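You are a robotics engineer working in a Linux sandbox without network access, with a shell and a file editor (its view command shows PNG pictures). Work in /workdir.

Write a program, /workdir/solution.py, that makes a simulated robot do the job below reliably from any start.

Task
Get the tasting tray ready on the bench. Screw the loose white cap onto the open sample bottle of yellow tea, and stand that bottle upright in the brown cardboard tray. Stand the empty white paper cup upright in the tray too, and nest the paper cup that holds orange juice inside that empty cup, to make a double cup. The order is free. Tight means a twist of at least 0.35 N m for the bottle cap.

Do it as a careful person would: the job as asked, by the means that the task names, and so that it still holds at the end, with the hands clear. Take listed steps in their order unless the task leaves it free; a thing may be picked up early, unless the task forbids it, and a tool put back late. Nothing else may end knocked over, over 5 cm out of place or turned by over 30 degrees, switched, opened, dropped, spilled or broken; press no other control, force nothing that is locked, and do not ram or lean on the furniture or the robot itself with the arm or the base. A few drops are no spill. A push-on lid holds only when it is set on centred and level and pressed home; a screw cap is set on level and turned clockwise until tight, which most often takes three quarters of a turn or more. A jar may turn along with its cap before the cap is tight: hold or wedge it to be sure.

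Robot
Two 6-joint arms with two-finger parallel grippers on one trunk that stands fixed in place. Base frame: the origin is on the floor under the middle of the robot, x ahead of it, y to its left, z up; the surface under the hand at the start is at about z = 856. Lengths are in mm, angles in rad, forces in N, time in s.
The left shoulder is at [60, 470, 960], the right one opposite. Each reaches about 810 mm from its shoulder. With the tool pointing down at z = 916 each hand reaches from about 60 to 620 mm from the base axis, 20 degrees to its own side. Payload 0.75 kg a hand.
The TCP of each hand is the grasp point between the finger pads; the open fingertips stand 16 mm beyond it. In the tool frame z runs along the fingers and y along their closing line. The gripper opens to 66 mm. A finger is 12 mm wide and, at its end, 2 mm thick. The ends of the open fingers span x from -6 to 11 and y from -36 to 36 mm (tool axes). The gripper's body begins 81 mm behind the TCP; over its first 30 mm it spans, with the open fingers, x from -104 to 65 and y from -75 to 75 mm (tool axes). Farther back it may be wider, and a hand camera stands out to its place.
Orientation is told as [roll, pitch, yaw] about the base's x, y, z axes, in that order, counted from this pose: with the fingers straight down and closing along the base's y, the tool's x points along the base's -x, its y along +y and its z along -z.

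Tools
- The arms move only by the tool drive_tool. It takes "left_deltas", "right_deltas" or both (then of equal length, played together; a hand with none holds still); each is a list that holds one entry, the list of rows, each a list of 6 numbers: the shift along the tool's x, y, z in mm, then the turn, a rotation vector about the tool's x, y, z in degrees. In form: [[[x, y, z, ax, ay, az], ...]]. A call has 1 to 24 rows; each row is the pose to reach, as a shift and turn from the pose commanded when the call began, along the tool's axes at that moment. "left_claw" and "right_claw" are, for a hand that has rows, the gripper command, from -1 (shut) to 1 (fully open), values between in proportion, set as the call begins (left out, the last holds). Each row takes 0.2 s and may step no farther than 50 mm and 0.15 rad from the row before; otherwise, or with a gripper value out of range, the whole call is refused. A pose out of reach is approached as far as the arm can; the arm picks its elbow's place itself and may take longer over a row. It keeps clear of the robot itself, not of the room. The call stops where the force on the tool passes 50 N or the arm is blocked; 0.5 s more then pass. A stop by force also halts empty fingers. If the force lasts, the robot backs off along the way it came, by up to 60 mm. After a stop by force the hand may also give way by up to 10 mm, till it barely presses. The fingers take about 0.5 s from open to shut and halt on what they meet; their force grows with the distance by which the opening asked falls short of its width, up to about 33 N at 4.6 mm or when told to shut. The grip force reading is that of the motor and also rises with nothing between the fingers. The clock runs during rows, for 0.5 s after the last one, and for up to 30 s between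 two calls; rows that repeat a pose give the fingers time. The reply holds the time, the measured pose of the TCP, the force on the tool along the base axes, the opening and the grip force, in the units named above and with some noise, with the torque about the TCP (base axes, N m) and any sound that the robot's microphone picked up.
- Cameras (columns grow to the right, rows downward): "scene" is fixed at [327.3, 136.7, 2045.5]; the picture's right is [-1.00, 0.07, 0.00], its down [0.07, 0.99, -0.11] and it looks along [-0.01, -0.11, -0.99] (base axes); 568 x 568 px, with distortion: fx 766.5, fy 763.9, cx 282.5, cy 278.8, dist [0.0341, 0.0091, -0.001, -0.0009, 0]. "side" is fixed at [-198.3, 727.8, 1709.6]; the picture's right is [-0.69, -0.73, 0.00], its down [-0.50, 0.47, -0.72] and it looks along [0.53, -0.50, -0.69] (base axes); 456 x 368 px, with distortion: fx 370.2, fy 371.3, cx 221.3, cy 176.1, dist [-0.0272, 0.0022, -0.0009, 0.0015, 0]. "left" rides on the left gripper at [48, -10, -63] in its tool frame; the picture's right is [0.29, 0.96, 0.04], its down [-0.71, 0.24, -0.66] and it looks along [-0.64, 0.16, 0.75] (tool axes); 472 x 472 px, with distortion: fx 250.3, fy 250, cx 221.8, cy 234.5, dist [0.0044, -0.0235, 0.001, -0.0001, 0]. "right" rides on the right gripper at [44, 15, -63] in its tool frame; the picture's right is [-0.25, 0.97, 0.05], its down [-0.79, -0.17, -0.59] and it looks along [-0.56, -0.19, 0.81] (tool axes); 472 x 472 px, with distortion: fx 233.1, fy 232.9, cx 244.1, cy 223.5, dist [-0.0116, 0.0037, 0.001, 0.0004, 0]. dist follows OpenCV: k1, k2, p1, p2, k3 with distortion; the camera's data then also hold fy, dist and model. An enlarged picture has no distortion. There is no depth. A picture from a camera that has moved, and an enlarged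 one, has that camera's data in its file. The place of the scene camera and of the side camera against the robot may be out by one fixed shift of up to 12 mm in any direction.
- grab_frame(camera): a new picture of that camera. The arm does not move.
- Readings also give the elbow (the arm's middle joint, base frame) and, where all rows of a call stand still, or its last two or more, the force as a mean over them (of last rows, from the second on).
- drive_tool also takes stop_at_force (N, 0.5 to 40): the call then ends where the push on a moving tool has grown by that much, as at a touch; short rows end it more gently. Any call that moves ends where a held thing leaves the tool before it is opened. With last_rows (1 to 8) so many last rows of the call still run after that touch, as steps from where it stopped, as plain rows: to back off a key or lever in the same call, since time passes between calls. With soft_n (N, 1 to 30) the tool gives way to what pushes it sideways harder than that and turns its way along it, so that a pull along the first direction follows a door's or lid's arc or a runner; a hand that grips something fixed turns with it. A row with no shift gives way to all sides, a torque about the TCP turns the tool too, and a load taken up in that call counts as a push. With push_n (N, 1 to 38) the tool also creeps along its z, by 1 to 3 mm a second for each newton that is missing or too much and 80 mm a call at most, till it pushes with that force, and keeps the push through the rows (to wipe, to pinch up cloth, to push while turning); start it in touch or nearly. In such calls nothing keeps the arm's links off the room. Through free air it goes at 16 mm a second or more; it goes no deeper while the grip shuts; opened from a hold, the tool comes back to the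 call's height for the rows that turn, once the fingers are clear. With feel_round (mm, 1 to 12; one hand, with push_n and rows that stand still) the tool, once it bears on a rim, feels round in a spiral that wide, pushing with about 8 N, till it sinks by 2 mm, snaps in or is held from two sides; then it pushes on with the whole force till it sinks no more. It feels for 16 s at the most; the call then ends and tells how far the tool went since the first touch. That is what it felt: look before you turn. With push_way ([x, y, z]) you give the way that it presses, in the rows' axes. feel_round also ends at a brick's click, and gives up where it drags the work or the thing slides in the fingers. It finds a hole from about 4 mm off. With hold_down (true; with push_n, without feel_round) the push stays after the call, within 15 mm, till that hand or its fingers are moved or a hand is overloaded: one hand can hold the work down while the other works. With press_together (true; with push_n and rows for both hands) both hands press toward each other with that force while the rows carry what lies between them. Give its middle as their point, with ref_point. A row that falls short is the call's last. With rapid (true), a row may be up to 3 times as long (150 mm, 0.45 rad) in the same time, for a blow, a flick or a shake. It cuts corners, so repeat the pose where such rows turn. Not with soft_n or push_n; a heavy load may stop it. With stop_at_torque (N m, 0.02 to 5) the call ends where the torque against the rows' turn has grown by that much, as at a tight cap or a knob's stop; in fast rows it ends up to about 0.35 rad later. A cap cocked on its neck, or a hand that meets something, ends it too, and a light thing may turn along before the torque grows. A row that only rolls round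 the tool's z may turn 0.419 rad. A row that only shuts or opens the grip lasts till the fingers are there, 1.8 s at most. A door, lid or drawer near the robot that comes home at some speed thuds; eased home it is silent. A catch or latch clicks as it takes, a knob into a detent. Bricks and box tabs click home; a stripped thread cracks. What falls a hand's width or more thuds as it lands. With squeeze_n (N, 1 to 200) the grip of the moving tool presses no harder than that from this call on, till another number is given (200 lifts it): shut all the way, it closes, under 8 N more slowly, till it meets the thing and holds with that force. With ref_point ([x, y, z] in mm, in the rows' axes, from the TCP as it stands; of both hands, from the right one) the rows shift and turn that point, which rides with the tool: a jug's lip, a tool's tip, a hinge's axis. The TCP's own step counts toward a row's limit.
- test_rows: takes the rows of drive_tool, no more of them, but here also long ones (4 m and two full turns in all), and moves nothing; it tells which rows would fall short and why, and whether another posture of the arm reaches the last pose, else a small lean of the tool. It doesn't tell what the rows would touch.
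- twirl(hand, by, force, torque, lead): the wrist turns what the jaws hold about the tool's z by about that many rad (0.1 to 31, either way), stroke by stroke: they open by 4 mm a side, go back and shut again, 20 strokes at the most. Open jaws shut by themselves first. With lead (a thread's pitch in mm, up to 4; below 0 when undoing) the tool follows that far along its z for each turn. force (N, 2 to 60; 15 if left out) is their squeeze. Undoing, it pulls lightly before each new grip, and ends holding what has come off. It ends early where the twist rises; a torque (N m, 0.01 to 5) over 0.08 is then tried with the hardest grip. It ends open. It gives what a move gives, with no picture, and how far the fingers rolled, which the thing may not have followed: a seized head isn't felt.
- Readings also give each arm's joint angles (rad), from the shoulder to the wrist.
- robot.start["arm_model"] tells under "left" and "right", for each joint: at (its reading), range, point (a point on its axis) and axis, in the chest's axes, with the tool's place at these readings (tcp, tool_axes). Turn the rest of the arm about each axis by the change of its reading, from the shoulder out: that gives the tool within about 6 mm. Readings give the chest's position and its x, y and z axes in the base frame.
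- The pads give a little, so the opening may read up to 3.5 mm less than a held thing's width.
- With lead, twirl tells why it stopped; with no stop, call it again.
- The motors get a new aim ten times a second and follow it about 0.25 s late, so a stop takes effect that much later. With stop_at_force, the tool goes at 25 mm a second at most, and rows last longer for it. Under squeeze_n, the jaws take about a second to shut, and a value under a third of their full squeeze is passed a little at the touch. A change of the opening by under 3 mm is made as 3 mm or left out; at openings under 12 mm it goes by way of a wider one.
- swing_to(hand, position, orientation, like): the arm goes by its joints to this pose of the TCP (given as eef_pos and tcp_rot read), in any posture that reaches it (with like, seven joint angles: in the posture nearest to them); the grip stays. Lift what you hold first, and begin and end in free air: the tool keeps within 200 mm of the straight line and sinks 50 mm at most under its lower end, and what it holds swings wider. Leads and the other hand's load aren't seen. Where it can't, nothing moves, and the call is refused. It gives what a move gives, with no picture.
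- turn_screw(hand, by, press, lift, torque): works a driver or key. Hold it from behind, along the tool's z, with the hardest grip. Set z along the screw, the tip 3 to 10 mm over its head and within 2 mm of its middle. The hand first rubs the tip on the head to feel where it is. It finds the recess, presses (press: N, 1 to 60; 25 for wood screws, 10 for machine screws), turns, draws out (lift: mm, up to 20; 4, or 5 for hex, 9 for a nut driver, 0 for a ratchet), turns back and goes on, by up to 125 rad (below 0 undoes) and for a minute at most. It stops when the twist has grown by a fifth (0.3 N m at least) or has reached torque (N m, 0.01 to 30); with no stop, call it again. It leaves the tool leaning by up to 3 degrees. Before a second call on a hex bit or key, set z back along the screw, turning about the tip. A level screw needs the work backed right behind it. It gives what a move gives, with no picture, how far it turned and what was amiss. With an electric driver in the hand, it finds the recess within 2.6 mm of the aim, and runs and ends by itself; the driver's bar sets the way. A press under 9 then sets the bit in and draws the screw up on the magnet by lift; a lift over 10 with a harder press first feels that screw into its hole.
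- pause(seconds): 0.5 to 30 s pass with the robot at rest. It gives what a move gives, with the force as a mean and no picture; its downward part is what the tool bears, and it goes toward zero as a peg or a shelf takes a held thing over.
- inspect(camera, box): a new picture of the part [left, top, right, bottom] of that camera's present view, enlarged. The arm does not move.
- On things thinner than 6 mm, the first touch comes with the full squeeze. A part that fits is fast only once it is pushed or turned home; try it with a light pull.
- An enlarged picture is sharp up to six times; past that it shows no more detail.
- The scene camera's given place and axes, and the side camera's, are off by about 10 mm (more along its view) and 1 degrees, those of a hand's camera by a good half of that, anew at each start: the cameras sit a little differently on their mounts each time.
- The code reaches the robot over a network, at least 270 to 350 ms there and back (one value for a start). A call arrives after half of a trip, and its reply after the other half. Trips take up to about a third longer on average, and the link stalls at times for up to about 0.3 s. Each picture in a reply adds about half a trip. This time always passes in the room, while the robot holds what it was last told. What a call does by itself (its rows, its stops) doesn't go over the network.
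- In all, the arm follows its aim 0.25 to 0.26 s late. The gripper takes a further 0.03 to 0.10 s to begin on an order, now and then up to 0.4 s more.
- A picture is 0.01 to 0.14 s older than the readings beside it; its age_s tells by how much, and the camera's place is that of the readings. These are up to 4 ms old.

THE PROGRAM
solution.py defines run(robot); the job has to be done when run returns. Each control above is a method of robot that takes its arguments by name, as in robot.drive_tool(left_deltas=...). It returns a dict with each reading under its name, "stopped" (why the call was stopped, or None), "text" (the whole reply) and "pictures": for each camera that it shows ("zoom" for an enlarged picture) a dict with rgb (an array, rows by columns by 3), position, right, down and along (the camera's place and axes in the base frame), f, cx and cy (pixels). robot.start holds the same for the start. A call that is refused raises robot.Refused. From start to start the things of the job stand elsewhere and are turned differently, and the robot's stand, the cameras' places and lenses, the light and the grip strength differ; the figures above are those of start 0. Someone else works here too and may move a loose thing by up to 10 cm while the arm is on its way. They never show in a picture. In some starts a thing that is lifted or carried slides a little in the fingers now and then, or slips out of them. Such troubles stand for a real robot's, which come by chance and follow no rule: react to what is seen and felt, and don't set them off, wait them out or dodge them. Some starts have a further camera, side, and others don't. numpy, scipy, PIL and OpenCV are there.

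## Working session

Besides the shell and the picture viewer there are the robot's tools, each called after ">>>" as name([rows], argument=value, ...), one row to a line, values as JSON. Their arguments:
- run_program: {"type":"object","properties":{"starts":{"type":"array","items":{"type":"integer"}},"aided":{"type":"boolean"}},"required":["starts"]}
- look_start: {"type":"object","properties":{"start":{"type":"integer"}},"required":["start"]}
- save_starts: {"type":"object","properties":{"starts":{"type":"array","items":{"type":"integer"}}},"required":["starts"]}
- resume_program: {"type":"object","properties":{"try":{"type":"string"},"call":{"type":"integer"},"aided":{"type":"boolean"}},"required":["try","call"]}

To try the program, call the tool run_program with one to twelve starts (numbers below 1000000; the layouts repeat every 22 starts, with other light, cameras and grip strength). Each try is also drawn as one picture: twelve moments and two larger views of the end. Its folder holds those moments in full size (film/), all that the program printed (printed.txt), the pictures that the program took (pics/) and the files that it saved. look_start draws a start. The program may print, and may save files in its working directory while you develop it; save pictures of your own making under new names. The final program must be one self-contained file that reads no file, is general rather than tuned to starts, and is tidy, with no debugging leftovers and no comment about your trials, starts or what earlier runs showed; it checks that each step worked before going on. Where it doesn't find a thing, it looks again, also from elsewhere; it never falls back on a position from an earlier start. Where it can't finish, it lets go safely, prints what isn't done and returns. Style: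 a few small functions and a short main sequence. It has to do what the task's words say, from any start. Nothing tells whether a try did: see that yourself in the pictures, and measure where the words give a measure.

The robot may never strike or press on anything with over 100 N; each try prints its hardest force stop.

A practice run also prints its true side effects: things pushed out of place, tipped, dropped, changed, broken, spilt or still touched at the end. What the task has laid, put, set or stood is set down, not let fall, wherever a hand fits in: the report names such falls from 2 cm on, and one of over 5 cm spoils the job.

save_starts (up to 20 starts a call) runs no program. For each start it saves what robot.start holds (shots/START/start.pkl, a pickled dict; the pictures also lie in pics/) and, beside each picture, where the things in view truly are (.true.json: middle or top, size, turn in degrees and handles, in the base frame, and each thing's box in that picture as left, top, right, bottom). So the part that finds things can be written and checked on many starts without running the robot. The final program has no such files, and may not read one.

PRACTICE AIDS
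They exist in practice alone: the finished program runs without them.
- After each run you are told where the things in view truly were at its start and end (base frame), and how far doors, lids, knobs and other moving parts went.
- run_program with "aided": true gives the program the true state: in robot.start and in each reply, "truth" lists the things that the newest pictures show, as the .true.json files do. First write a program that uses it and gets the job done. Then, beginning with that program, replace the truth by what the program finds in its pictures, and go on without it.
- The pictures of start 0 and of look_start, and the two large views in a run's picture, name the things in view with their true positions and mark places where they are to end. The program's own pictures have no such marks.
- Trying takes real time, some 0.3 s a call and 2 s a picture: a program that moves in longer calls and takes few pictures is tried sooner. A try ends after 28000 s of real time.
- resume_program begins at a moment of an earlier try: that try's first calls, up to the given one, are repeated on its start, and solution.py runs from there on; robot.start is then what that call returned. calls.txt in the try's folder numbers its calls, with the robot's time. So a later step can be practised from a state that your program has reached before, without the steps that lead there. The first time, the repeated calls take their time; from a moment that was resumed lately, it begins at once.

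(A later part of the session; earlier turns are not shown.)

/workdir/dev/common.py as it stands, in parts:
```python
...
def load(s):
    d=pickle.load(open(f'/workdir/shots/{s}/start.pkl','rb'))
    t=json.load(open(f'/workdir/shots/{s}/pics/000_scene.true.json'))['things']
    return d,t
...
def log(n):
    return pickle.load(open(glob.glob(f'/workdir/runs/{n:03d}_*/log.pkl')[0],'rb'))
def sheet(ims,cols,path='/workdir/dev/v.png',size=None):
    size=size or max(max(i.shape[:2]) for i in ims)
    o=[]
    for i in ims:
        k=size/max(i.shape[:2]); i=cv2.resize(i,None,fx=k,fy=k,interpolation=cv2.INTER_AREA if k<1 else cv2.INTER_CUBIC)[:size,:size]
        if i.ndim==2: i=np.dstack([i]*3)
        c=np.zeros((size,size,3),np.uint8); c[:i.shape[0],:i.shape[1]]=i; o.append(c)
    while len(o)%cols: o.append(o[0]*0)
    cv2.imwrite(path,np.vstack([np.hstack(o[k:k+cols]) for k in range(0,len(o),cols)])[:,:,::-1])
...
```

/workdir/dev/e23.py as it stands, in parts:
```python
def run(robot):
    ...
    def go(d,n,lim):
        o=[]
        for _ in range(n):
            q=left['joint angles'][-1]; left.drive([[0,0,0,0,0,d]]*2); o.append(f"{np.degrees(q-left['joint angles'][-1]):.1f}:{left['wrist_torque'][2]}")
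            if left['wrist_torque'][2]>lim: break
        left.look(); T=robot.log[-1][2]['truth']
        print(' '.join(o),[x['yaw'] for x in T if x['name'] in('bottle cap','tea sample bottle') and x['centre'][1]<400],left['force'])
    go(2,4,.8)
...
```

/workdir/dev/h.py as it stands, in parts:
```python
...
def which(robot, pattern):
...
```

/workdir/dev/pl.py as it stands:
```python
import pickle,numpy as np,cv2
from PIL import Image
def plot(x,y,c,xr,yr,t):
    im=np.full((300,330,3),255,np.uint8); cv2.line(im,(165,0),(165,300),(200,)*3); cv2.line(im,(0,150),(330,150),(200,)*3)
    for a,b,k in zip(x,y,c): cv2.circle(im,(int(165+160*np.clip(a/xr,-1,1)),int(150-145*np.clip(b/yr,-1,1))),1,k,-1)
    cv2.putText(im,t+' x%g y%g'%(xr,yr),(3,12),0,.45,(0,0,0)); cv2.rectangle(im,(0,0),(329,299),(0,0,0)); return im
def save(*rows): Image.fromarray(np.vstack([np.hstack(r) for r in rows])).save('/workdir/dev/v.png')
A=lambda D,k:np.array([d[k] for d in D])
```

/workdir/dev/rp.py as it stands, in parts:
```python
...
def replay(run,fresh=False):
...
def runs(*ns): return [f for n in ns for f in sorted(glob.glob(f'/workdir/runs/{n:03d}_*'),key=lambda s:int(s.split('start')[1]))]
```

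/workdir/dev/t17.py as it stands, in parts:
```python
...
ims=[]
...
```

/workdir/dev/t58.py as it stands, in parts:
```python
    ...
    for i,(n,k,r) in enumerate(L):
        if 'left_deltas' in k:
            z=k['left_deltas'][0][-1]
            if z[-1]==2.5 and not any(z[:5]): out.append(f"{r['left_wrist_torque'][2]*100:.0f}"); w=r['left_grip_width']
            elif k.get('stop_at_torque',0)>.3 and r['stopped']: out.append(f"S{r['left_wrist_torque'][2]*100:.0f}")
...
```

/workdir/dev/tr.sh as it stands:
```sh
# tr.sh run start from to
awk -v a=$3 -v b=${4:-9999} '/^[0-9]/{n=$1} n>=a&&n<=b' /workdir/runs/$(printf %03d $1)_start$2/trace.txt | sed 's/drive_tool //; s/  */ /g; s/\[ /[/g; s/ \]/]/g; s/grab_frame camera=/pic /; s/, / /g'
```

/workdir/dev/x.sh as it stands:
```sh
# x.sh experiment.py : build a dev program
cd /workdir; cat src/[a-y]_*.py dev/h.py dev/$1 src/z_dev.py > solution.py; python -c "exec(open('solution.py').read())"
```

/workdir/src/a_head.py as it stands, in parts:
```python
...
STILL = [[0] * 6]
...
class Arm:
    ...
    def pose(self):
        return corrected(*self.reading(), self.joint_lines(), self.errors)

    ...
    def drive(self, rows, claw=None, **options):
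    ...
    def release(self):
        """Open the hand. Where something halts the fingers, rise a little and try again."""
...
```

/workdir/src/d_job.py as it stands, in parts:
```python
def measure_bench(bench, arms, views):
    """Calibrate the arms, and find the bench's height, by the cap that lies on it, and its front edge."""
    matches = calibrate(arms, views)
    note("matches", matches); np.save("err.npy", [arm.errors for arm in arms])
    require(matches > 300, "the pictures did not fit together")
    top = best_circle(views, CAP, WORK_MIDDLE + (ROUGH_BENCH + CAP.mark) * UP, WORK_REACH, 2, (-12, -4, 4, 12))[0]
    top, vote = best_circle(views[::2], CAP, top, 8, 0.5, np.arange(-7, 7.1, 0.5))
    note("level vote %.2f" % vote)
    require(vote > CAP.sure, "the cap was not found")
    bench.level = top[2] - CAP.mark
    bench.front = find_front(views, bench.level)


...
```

```bash
cd /workdir && sh dev/tr.sh 54 125 58 80 | grep -v "# move\|# nudge" | cut -c1-150;  sh dev/tr.sh 54 125 126 131 | grep -v "# move\|# nudge" | cut -c1-150; sh dev/tr.sh 54 125 186 191 | grep -v "# move\|# nudge" | cut -c1-150; python - <<'E'
import sys; sys.path.insert(0,'/workdir/dev')
from common import *
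L=pickle.load(open('/workdir/runs/054_start125/log.pkl','rb')); ims=[]
for i,(n,k,r) in enumerate(L):
    if n=='grab_frame' and (58<=i<=70 or 126<=i<=131 or 186<=i<=191):
        im=np.ascontiguousarray(r['pictures']['left']['rgb'][::-1,::-1]); cv2.putText(im,str(i),(5,28),0,1,(255,0,0),2); ims.append(im)
sheet(ims,5,size=340)
E
```

```text
58 104.4 left 2x[6.4 -8.2 11.6 -1. 1.2 0.4] -> [459.6 245.1 1046.1] F[3.0 -0.6 6.9] Tz-0.04 w66.0 g0.0
59 pic left
 # find bottle [464.5 236.2 989.3] vote 0.55 views 1
60 108.1 left 12x[16.9 0.5 69. -0.2 -0.1 -0.2] -> [459.3 246.6 975.2] F[2.2 -2.4 7.7] Tz0.03 w66.0 g0.1
61 109.5 left 3x[3.2 -2.6 15.6 0.1 0.5 0.3] -> [459.5 247.1 958.6] F[1.8 -1.9 5.5] Tz-0.01 w66.0 g0.1
62 110.9 left 3x[2.5 -2.3 13. 0.5 0.1 0.4] -> [458.4 246.2 945.3] F[3.1 -1.4 6.3] Tz0.0 w66.0 g0.0
63 112.3 left 3x[0.9 -0.3 8. 0.1 0.1 0.1] -> [457.3 245.1 936.6] F[-2.8 -0.4 4.4] Tz0.01 w66.0 g0.1
64 113.5 left 2x[-6.8 2.9 -4.4 -0.1 -1.2 -0.1] -> [460.7 244.4 939.0] F[-13.9 6.9 -2.3] Tz-0.03 w66.0 g0.1
65 114.7 left 2x[9.6 -0.4 5.2 0.1 1.8 0.] -> [459.8 246.1 937.3] F[2.1 -0.9 5.6] Tz0.04 w66.0 g0.2
66 pic left
67 117.0 squeeze_n=32 left 4x[0. 0. 0. 0. 0. 0.] left_claw=-1.0 -> [459.7 246.2 937.3] F[3.8 -2.0 8.7] Tz-0.01 w53.2 g32.7
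 # offset [0.3 -0.8 -0.1]
68 pic left
 T bottle [457 243 931] yaw 174.0 tilt 0 foot 858.0
69 119.6 left 4x[-15.3 2. -47.6 -0.1 -2.6 0.] -> [458.8 246.2 964.1] F[-3.1 0.3 -11.3] Tz0.0 w52.5 g32.5
70 pic left
 T bottle [454 244 932] yaw 179.0 tilt 0 foot 858.0
 # alike 0.13
 # TROUBLE the bottle slid in the fingers
 # == clear_hands
71 121.0 right 1x[0. 0. 0. 0. 0. 0.] right_claw=1.0 -> [253.7 -372.8 1122.7] F[5.8 1.6 7.1] Tz0.01 w66.0 g0.1
 # == travel
 # way 0.0 0.0
72 122.2 left 2x[2.3 -1.3 1. -0.5 -0.6 -0.2] -> [460.5 246.3 963.8] F[18.1 -9.2 -2.3] Tz-0.04 w52.5 g32.6
73 pic left
 T bottle [456 244 932] yaw 180.0 tilt 1 foot 858.0
74 123.9 left 2x[0.1 -1.4 -3.7 0.2 -0.4 0.3] -> [459.4 245.0 965.8] F[14.4 -7.0 -5.2] Tz0.02 w52.5 g32.0
 # == lower
75 125.1 left 2x[0.9 1.7 7.3 -0. -0.9 -0.3] -> [459.9 244.6 963.8] F[16.0 -10.2 2.3] Tz-0.06 w52.5 g32.0
76 126.7 left 4x[8.7 -0.6 30.5 0.2 2.8 -0.3] -> [464.6 242.8 963.0] F[2.5 -2.9 21.0] Tz-0.04 w52.2 g31.7
77 pic left
 T bottle [460 240 931] yaw -179.0 tilt 0 foot 858.0
78 128.3 left 1x[0. 0. 0. 0. 0. 0.] left_claw=1.0 -> [462.8 243.4 949.3] F[1.8 -1.8 4.9] Tz0.0 w66.0 g0.1
79 131.9 left 14x[-23.9 3.7 -110.5 0. 0.3 0.2] -> [460.5 246.8 1040.7] F[-0.9 -0.2 -9.7] Tz-0.01 w66.0 g0.0
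80 pic left
 # find bottle [467.6 234.5 989.3] vote 0.55 views 1
 # == travel
 # way 5.0 0
126 pic left
127 208.6 squeeze_n=32 left 4x[0. 0. 0. 0. 0. 0.] left_claw=-1.0 -> [462.2 244.0 936.3] F[-5.5 4.3 3.1] Tz-0.02 w52.2 g32.5
 # offset [-0.5 0.3 -0.9]
128 pic left
129 210.7 left 4x[-14.9 1.4 -48.3 0. -2.4 0.1] -> [464.1 242.3 963.3] F[-0.1 -0.3 -9.6] Tz0.01 w53.6 g0.5
130 pic left
 T bottle [459 240 931] yaw -174.0 tilt 0 foot 858.0
 # alike 0.15
 # TROUBLE the bottle slid in the fingers
 # == clear_hands
131 212.1 right 1x[0. 0. 0. 0. 0. 0.] right_claw=1.0 -> [254.5 -363.5 1125.3] F[5.3 1.7 6.4] Tz0.07 w66.0 g0.0
 # == travel
 # way 0.0 0.0
186 pic left
187 301.4 squeeze_n=32 left 4x[0. 0. 0. 0. 0. 0.] left_claw=-1.0 -> [465.5 243.0 938.1] F[8.4 -4.3 12.0] Tz-0.02 w50.8 g32.0
 # offset [1.6 -0.6 0.4]
188 pic left
 T bottle [463 239 931] yaw -174.0 tilt 0 foot 858.0
189 304.0 left 4x[-15.7 2.1 -48.1 -0.1 -2.7 -0.1] -> [464.8 242.9 963.6] F[-1.6 1.5 -11.2] Tz0.01 w51.1 g32.4
190 pic left
 T bottle [464 239 933] yaw -173.0 tilt 0 foot 860.0
 # alike 0.50
 # TROUBLE the bottle slid in the fingers
 # == clear_hands
191 305.4 right 1x[0. 0. 0. 0. 0. 0.] right_claw=1.0 -> [254.7 -394.2 1129.1] F[6.7 0.6 11.0] Tz0.06 w66.0 g0.0
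 # == travel
 # way 0.0 0
```

View /workdir/dev/v.png

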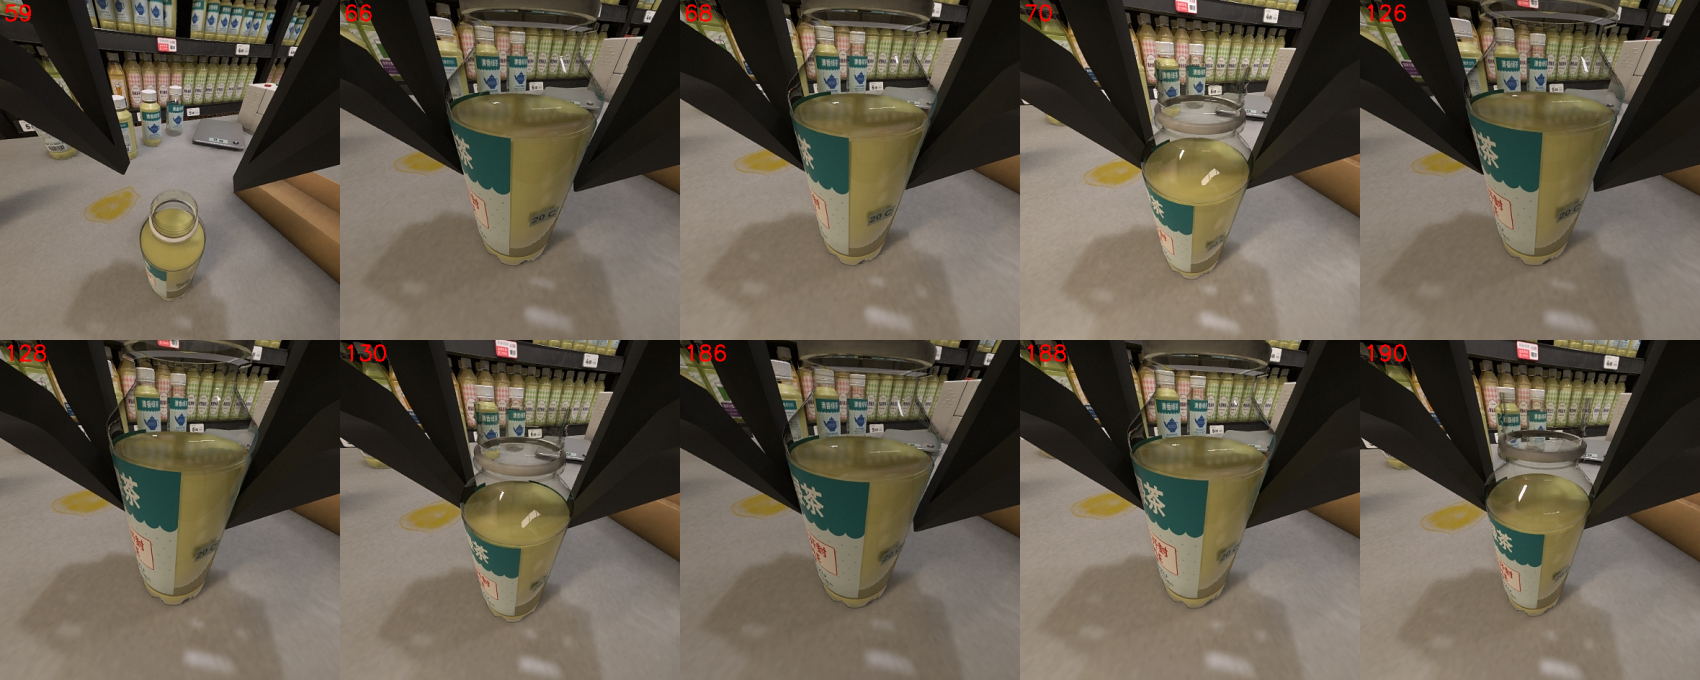

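```bash
cd /workdir/dev && cat > t59.py <<'E'
from rp import *
D=[]
for run in runs(19,20,21,22,38,39,41,46,47,48,51,54):
    L,arms,V=replay(run); a=arms[0]; tb=None
    for i,(n,k,r) in enumerate(L[:-6]):
        c=[x for x in r.get('truth') or [] if x['name']=='tea sample bottle']
        if c and n=='grab_frame': tb=c[0]
        if k.get('left_claw')==-1 and 46<r['left_grip_width']<61 and tb:
            a.readings.update(r); P,A=a.pose(); T=[(j,x) for j in range(i,i+4) if L[j][0]=='grab_frame' for x in L[j][2]['truth'] if x['name']=='tea sample bottle']
            j=[j for j in range(i+1,i+4) if 'left_deltas' in L[j][1]][0]
            t0=([x for m,x in T if m<j] or [tb])[-1]; t1=[x for m,x in T if m>j]
            up=t1[0]['centre'][2]-t0['centre'][2] if t1 else np.nan
            lost=any('held thing left' in str(L[m][2].get('stopped')) for m in range(i,i+6))
            rel=(np.degrees(np.arctan2(A[1,1],A[0,1]))-t0['yaw'])%180
            D.append(dict(run=run.split('/')[-1].replace('_start','/'),i=i,sq=k['squeeze_n'],w=r['left_grip_width'],w1=L[j][2]['left_grip_width'],up=up,lost=lost,rel=rel,tilt=np.degrees(np.arccos(-A[2,2])),size=t0['size'][0]))
pickle.dump(D,open('grips.pkl','wb'))
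for d in D:
    if d['up']<15 or d['lost'] or min(d['w'],d['w1'])<53.5: print(d['run'],d['i'],'sq',d['sq'],'w',d['w'],d['w1'],'up',d['up'],'LOST'*d['lost'],'rel %.0f tilt %.0f'%(d['rel'],d['tilt']),d['size'])
for sq in sorted({d['sq'] for d in D}): w=[d['w1'] for d in D if d['sq']==sq]; print(sq,len(w),np.percentile(w,[0,10,25,50,75,100]))
from pl import *
col=[(255,0,0) if d['up']<15 or d['lost'] else (0,0,255) if d['sq']>30 else (0,0,0) for d in D]
save([plot(A(D,'rel')%m-m/2,A(D,'w1')-54,col,m/2,5,f'mod{m}') for m in(180,30,22.5,15,20)])
E
python t59.py | grep -v matches
```

```text
021/22 126 sq 20 w 52.5 52.5 up nan  rel 162 tilt 15 58.0
021/24 214 sq 20 w 54.7 54.7 up nan LOST rel 29 tilt 34 58.0
021/24 276 sq 20 w 53.3 53.3 up nan LOST rel 16 tilt 30 58.0
021/43 226 sq 20 w 52.6 52.6 up nan  rel 125 tilt 25 58.0
038/66 107 sq 26 w 49.7 49.7 up 27.0 LOST rel 163 tilt 14 58.0
038/66 158 sq 26 w 50.0 50.0 up 26.0  rel 159 tilt 15 58.0
038/66 251 sq 26 w 50.2 50.2 up 17.0  rel 166 tilt 30 58.0
038/68 178 sq 26 w 55.2 55.7 up 1.0  rel 2 tilt 15 58.0
038/68 273 sq 26 w 53.0 53.0 up 22.0  rel 17 tilt 35 58.0
038/69 221 sq 26 w 54.0 54.4 up 1.0  rel 55 tilt 25 58.0
038/72 200 sq 26 w 52.8 52.8 up 26.0  rel 88 tilt 34 58.0
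038/73 229 sq 26 w 53.4 53.4 up 23.0  rel 54 tilt 40 58.0
038/74 130 sq 26 w 52.5 52.5 up 25.0  rel 57 tilt 15 58.0
038/74 218 sq 26 w 53.3 53.3 up 23.0  rel 63 tilt 40 58.0
038/76 110 sq 26 w 51.3 51.3 up 24.0  rel 48 tilt 15 58.0
038/76 199 sq 26 w 50.6 50.6 up 23.0  rel 50 tilt 35 58.0
038/79 178 sq 26 w 53.2 53.2 up 26.0  rel 128 tilt 15 58.0
039/68 193 sq 26 w 55.2 55.4 up 5.0  rel 2 tilt 35 58.0
039/79 98 sq 26 w 53.2 53.2 up 26.0  rel 128 tilt 15 58.0
041/101 107 sq 26 w 51.1 51.1 up 25.0 LOST rel 128 tilt 15 58.0
041/102 211 sq 26 w 52.2 52.2 up 24.0 LOST rel 123 tilt 39 58.0
041/103 249 sq 26 w 52.6 52.4 up 26.0  rel 27 tilt 50 58.0
041/105 106 sq 26 w 52.5 52.1 up 26.0  rel 18 tilt 15 58.0
041/105 227 sq 26 w 53.2 53.2 up 27.0  rel 22 tilt 20 58.0
041/106 103 sq 26 w 51.3 51.3 up 26.0  rel 93 tilt 15 58.0
041/106 190 sq 26 w 52.1 52.1 up 26.0  rel 98 tilt 35 58.0
041/107 230 sq 26 w 52.6 52.6 up 25.0  rel 97 tilt 50 58.0
041/108 218 sq 26 w 51.6 51.6 up 23.0  rel 57 tilt 35 58.0
041/110 106 sq 26 w 49.6 49.6 up 24.0  rel 162 tilt 15 58.0
041/110 198 sq 26 w 49.6 49.6 up 19.0  rel 162 tilt 30 58.0
046/105 44 sq 26 w 52.1 52.1 up 25.0  rel 17 tilt 15 58.0
047/105 45 sq 26 w 52.1 52.1 up 26.0  rel 17 tilt 16 58.0
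048/102 47 sq 26 w 54.1 54.2 up 7.0  rel 103 tilt 19 58.0
048/105 45 sq 26 w 52.1 52.1 up 28.0  rel 17 tilt 15 58.0
051/112 140 sq 26 w 52.5 52.5 up 21.0  rel 2 tilt 15 58.0
051/112 238 sq 26 w 52.7 52.7 up 23.0  rel 2 tilt 34 58.0
051/113 133 sq 26 w 52.1 52.1 up 26.0  rel 45 tilt 15 58.0
051/113 235 sq 26 w 50.9 50.9 up 28.0  rel 57 tilt 25 58.0
051/118 167 sq 26 w 50.4 50.4 up 22.0  rel 57 tilt 16 58.0
051/118 269 sq 26 w 51.8 51.8 up 23.0  rel 66 tilt 35 58.0
051/119 139 sq 26 w 52.2 52.2 up 25.0  rel 165 tilt 14 58.0
051/119 242 sq 26 w 53.1 53.1 up 23.0  rel 171 tilt 39 58.0
051/120 107 sq 26 w 52.6 52.6 up 22.0  rel 48 tilt 15 58.0
051/120 203 sq 26 w 51.5 51.5 up 23.0  rel 54 tilt 30 58.0
051/121 102 sq 26 w 55.1 54.7 up 6.0  rel 152 tilt 15 58.0
051/121 260 sq 26 w 54.1 54.7 up 1.0  rel 156 tilt 25 58.0
051/121 319 sq 26 w 53.0 53.0 up 27.0  rel 161 tilt 25 58.0
054/125 67 sq 32 w 53.2 52.5 up 1.0  rel 66 tilt 15 58.0
054/125 127 sq 32 w 52.2 53.6 up 0.0  rel 59 tilt 15 58.0
054/125 187 sq 32 w 50.8 51.1 up 2.0  rel 54 tilt 16 58.0
054/126 160 sq 32 w 51.5 51.3 up 24.0  rel 21 tilt 45 58.0
054/127 42 sq 32 w 52.2 52.2 up 26.0  rel 18 tilt 15 58.0
054/127 138 sq 32 w 52.2 52.2 up 26.0  rel 17 tilt 20 58.0
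054/128 43 sq 32 w 52.8 52.8 up 25.0  rel 93 tilt 15 58.0
054/128 142 sq 32 w 52.1 52.1 up 23.0  rel 90 tilt 31 58.0
054/129 71 sq 32 w 51.1 51.1 up 25.0  rel 134 tilt 15 58.0
054/129 176 sq 32 w 50.5 50.2 up 24.0  rel 96 tilt 50 58.0
054/130 70 sq 32 w 53.2 53.2 up 25.0  rel 43 tilt 15 58.0
054/130 175 sq 32 w 51.8 51.6 up 4.0  rel 49 tilt 40 58.0
054/130 233 sq 32 w 51.4 51.4 up 23.0  rel 51 tilt 40 58.0
054/132 42 sq 32 w 53.0 53.0 up 25.0  rel 162 tilt 16 58.0
054/133 46 sq 32 w 52.6 52.6 up 25.0  rel 78 tilt 15 58.0
054/133 152 sq 32 w 53.2 53.2 up 27.0  rel 71 tilt 24 58.0
054/145 49 sq 32 w 53.0 53.0 up 23.0  rel 128 tilt 14 58.0
20 23 [52.5 53.3 54.2 55.  55.6 56.4]
26 103 [49.6 51.3 52.6 53.8 54.7 56.5]
32 26 [50.2 51.2 52.1 53.  54.1 55.8]
```

View /workdir/dev/v.png

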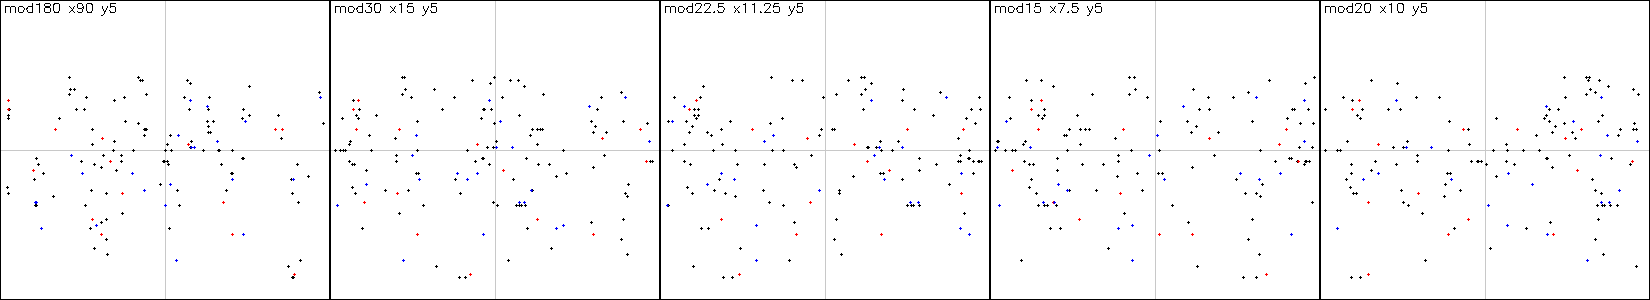

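```bash
cd /workdir; sh dev/tr.sh 54 127 384 415 | grep -v "# move\|# nudge\|# way\|== travel" | cut -c1-125; sh dev/tr.sh 54 131 556 565 | grep -v "# move\|# nudge\|# way\|== travel" | cut -c1-125; cd dev; cat > e23.py <<'E'
def run(robot):
    (left,right),bench=which(robot,'041_*')
    for sq in (32,200):
        left.drive(STILL*20,-1,squeeze_n=sq); print(left['grip_width'],left['grip_force'])
    left.release(); left.drive(STILL*4,-1,squeeze_n=26); print(left['grip_width'],left['grip_force']); left.release()
E
sh x.sh e23.py
```

```text
384 644.3 right 2x[19.8 5.7 18.8 -1.5 2.7 -0.9] -> [426.4 -186.4 982.1] F[0.7 1.3 7.4] Tz0.05 w66.0 g0.1
385 645.5 right 2x[0.9 -0.5 1. 0. -0.3 0.5] -> [425.9 -186.5 980.2] F[2.0 1.9 6.8] Tz0.1 w66.0 g0.1
386 pic right
 # find juice cup [425.2 -182. 931.5] vote 0.73 views 1
387 647.1 right 2x[5.6 -1.9 7. 0.4 -0. -0.4] -> [426.9 -186.9 972.4] F[2.6 -0.9 6.8] Tz0.01 w66.0 g0.0
388 648.5 right 3x[11.3 -2.3 12.9 -0.1 0.2 0.1] -> [426.8 -187.2 955.1] F[1.0 1.3 7.5] Tz0.01 w66.0 g0.0
389 649.9 right 3x[8.8 -2.7 10.6 0.4 0.1 0.4] -> [427.5 -186.8 940.9] F[1.6 0.5 6.9] Tz0.03 w66.0 g0.2
390 651.1 right 2x[-5.1 -0.7 -2.1 0. 0.4 -0.2] -> [426.7 -189.0 939.9] F[-11.5 -6.8 -1.5] Tz0.02 w66.0 g0.0
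391 652.5 right 3x[9. 0.8 7.6 -0. -0.8 0.1] -> [429.0 -188.2 934.5] F[3.0 -0.8 6.5] Tz0.0 w66.0 g0.1
392 653.7 right 2x[1.1 -0.8 0.6 0.1 -0.2 0.] -> [428.4 -188.6 933.3] F[2.9 0.6 6.2] Tz0.03 w66.0 g0.1
393 pic right
394 657.0 squeeze_n=5.5 right 4x[0. 0. 0. 0. 0. 0.] right_claw=-1.0 -> [428.3 -188.6 932.5] F[3.2 2.8 6.4] Tz0.11 w48.9 g2.7
395 pic right
 T cup [422 -176 901] yaw -121.0 tilt 0 foot 868.0
 # offset [-0.4 -0.9 -0.6]
396 659.1 right 4x[-34. 4.1 -33.3 -0.2 -2.3 -0.] -> [428.5 -188.7 958.2] F[0.5 -0.1 -10.5] Tz0.0 w48.9 g2.5
397 pic right
 T cup [423 -177 927] yaw -122.0 tilt 0 foot 894.0
398 660.9 right 3x[-12.9 1.7 -15.1 0. 0. 0.] -> [429.0 -188.1 978.2] F[-0.4 0.9 -11.6] Tz-0.04 w48.9 g2.5
399 663.5 right 9x[-114.7 36.8 49.2 -5.6 2.9 -6.7] -> [509.4 -96.2 1036.6] F[-16.5 -11.5 -6.3] Tz-0.09 w48.9 g2.7
400 pic right
 T cup [506 -88 1002] yaw -115.0 tilt 1 foot 968.0
401 665.1 right 2x[4.4 0.1 4.8 -1.6 -0.4 -0.9] -> [508.7 -93.3 1033.2] F[4.3 2.9 6.1] Tz0.05 w48.9 g3.2
402 pic right
 T cup [505 -84 998] yaw -113.0 tilt 1 foot 965.0
 # find empty cup [488.2 -16.5 936.] vote 0.89 views 1
403 668.0 right 8x[-30.6 69.5 24. -0.3 -0.5 -0.2] -> [489.2 -20.3 1039.0] F[-15.4 -17.9 -7.5] Tz-0.04 w48.0 g3.5
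 # == lower
404 669.2 right 2x[12.3 -3.6 11.9 -0.2 1.3 0.2] -> [488.8 -18.9 1028.1] F[0.9 2.6 6.4] Tz-0.02 w48.0 g2.8
405 670.6 right 3x[10.1 -2.4 10.5 0. -0. -0.1] -> [488.7 -19.9 1013.4] F[1.4 3.8 6.0] Tz0.01 w48.0 g3.1
406 673.6 right 11x[20.5 -4.1 24.4 0.1 -0. 0.3] -> [489.7 -19.7 981.3] F[2.0 2.8 5.9] Tz0.09 w48.0 g3.6
407 679.4 pause seconds=5
408 681.6 right 7x[6.4 1.7 7.4 -0.1 -0.8 0.5] -> [489.7 -20.3 970.9] F[2.8 2.4 5.6] Tz0.06 w48.0 g3.2
409 682.8 right 2x[1.9 -0.5 2.1 0.2 -0.3 -0.2] -> [489.8 -20.4 968.3] F[3.6 2.9 6.8] Tz0.06 w48.0 g3.0
410 684.0 right 2x[0.8 -0.1 0.9 0.1 -0.1 -0.3] -> [489.5 -20.4 966.6] F[3.3 2.1 6.0] Tz0.06 w48.0 g3.8
411 690.8 pause seconds=6
412 pic right
 T cup [485 -10 906] yaw 12.0 tilt 2 foot 871.0
 T cup [483 -10 932] yaw -113.0 tilt 3 foot 897.0
413 692.4 right 1x[0. 0. 0. 0. 0. 0.] right_claw=1.0 -> [488.4 -18.4 966.9] F[3.1 3.4 5.9] Tz0.03 w66.0 g0.4
414 694.6 right 7x[-58.3 1.6 -61.9 1. -1.7 0.5] -> [495.0 -20.6 1022.2] F[-0.6 0.3 -9.5] Tz0.03 w66.0 g0.1
415 pic right
 T cup [484 8 909] yaw 21.0 tilt 13 foot 869.0
 T cup [489 10 933] yaw -106.0 tilt 13 foot 892.0
 T cap [408 64 1014] yaw 59.0 tilt 0 foot 1005.0
 # find double cup [493. -33.5 961.] vote 0.11 views 1
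556 971.3 right 2x[-5.3 -4.2 -3.8 0.2 0. 0.3] -> [395.0 86.9 1000.1] F[-2.3 -1.3 -9.8] Tz-0.03 w66.1 g0.1
557 pic right
 # find double cup [388.8 85.8 952.] vote 0.43 views 1
558 pic right
559 974.2 right 5x[39.8 4.5 38.4 0.2 2.1 0.3] -> [395.3 90.7 981.9] F[4.0 4.0 6.9] Tz0.01 w66.1 g0.1
560 975.4 right 2x[-3.4 0.5 -4.5 -0. 1.2 -0.] -> [393.6 88.0 978.6] F[-9.8 -17.4 -2.5] Tz0.01 w66.1 g0.0
561 976.7 right 2x[-2.3 0.3 -2.2 -0.2 0.3 0.6] -> [392.3 88.0 981.0] F[-12.7 -21.0 -3.7] Tz0.01 w66.1 g0.0
562 978.3 right 4x[18.9 -1.3 17.6 0.3 -2.1 -0.7] -> [392.5 89.6 964.4] F[0.9 4.6 7.1] Tz-0.02 w66.1 g0.1
563 980.0 right 4x[8.9 -4. 7.2 0.4 1. 0.5] -> [393.8 87.6 952.3] F[2.9 5.3 7.7] Tz-0.05 w66.1 g0.1
564 982.3 squeeze_n=5.5 right 4x[0. 0. 0. 0. 0. 0.] right_claw=-1.0 -> [393.8 86.0 948.6] F[-12.0 -17.4 0.0] Tz0.0 w56.2 g3.8
565 984.4 right 4x[-40.9 0.5 -35. -0. -2.5 -0.] -> [395.1 88.3 963.4] F[2.6 5.6 1.1] Tz0.01 w49.8 g5.0 !! stopped in row 4 (r
```

>>> resume_program(try="041_start110", call=106)

```text
start 110: the program ran to its end; ended at 211 s after 6 calls; force stops 0; side effects: none; picture: runs/055_start110/film.png
truly, at the start (base frame, mm): tea sample bottle middle [491.0, 264.0, 929.0], turned -98.0 degrees; delivery tray top [467.0, 33.0, 861.0], turned -15.0 degrees; paper tasting cup middle [326.0, -186.0, 889.0], turned 69.0 degrees; paper tasting cup middle [495.0, -265.0, 889.0], turned 23.0 degrees; bottle cap middle [382.0, 214.0, 864.0], turned -98.0 degrees; cardboard delivery tray middle [467.0, 33.0, 886.0], turned -15.0 degrees; delivery card middle [580.0, -132.0, 856.0], turned -71.0 degrees; spares drawer middle [376.0, -246.0, 730.0], slid to 0.0 (shut 0.0, open 330.0); stationery drawer middle [385.0, 147.0, 730.0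], slid to 0.0 (shut 0.0, open 330.0)
truly, at the end (base frame, mm): tea sample bottle middle [492.0, 264.0, 929.0], turned -98.0 degrees; delivery tray top [467.0, 33.0, 861.0], turned -15.0 degrees; paper tasting cup middle [394.0, 20.0, 894.0], turned 78.0 degrees; paper tasting cup middle [394.0, 20.0, 918.0], turned 53.0 degrees; bottle cap middle [382.0, 214.0, 864.0], turned -98.0 degrees; cardboard delivery tray middle [467.0, 33.0, 886.0], turned -15.0 degrees; stationery drawer middle [385.0, 147.0, 730.0], slid to 0.0 (shut 0.0, open 330.0); green tea bottle middle [798.0, 314.0, 929.0], turned 23.0 degrees; bottle cap middle [798.0, 314.0, 998.0], turned 23.0 degrees; oolong tea bottle middle [662.0, 551.0, 957.0], turned -91.0 degrees; tag drawer middle [394.0, 540.0, 730.0], slid to 0.0 (shut 0.0, open 330.0); spares drawer middle [376.0, -246.0, 730.0], slid to 0.0 (shut 0.0, open 330.0); sponge middle [614.0, -414.0, 872.0]; green tea bottle middle [850.0, 437.0, 929.0], turned 84.0 degrees; empty tea bottle middle [859.0, 101.0, 929.0], turned -95.0 degrees; bottle cap middle [850.0, 437.0, 998.0], turned 84.0 degrees
truly, parts that move: spares drawer slides from 0 (shut) to 330 (open) mm: 0 at the start, 0 to 0 on the way, 0 at the end; stationery drawer slides from 0 (shut) to 330 (open) mm: 0 at the start, 0 to 0 on the way, 0 at the end; tag drawer slides from 0 (shut) to 330 (open) mm: 0 at the start, 0 to 0 on the way, 0 at the end; print button slides from 0 (shut) to 3 (open) mm: -0 at the start, -0 to -0 on the way, -0 at the end; kitchen scale tare button slides from 0 (shut) to 2 (open) mm: -0 at the start, -0 to -0 on the way, -0 at the end; power button slides from 0 (shut) to 3 (open) mm: -0 at the start, -0 to -0 on the way, -0 at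 the end; sticker roll lid turns from 0 (shut) to 105 (open) degrees: -0 at the start, -0 to -0 on the way, -0 at the end
49.2 31.2
49.2 31.7
49.6 23.5
```

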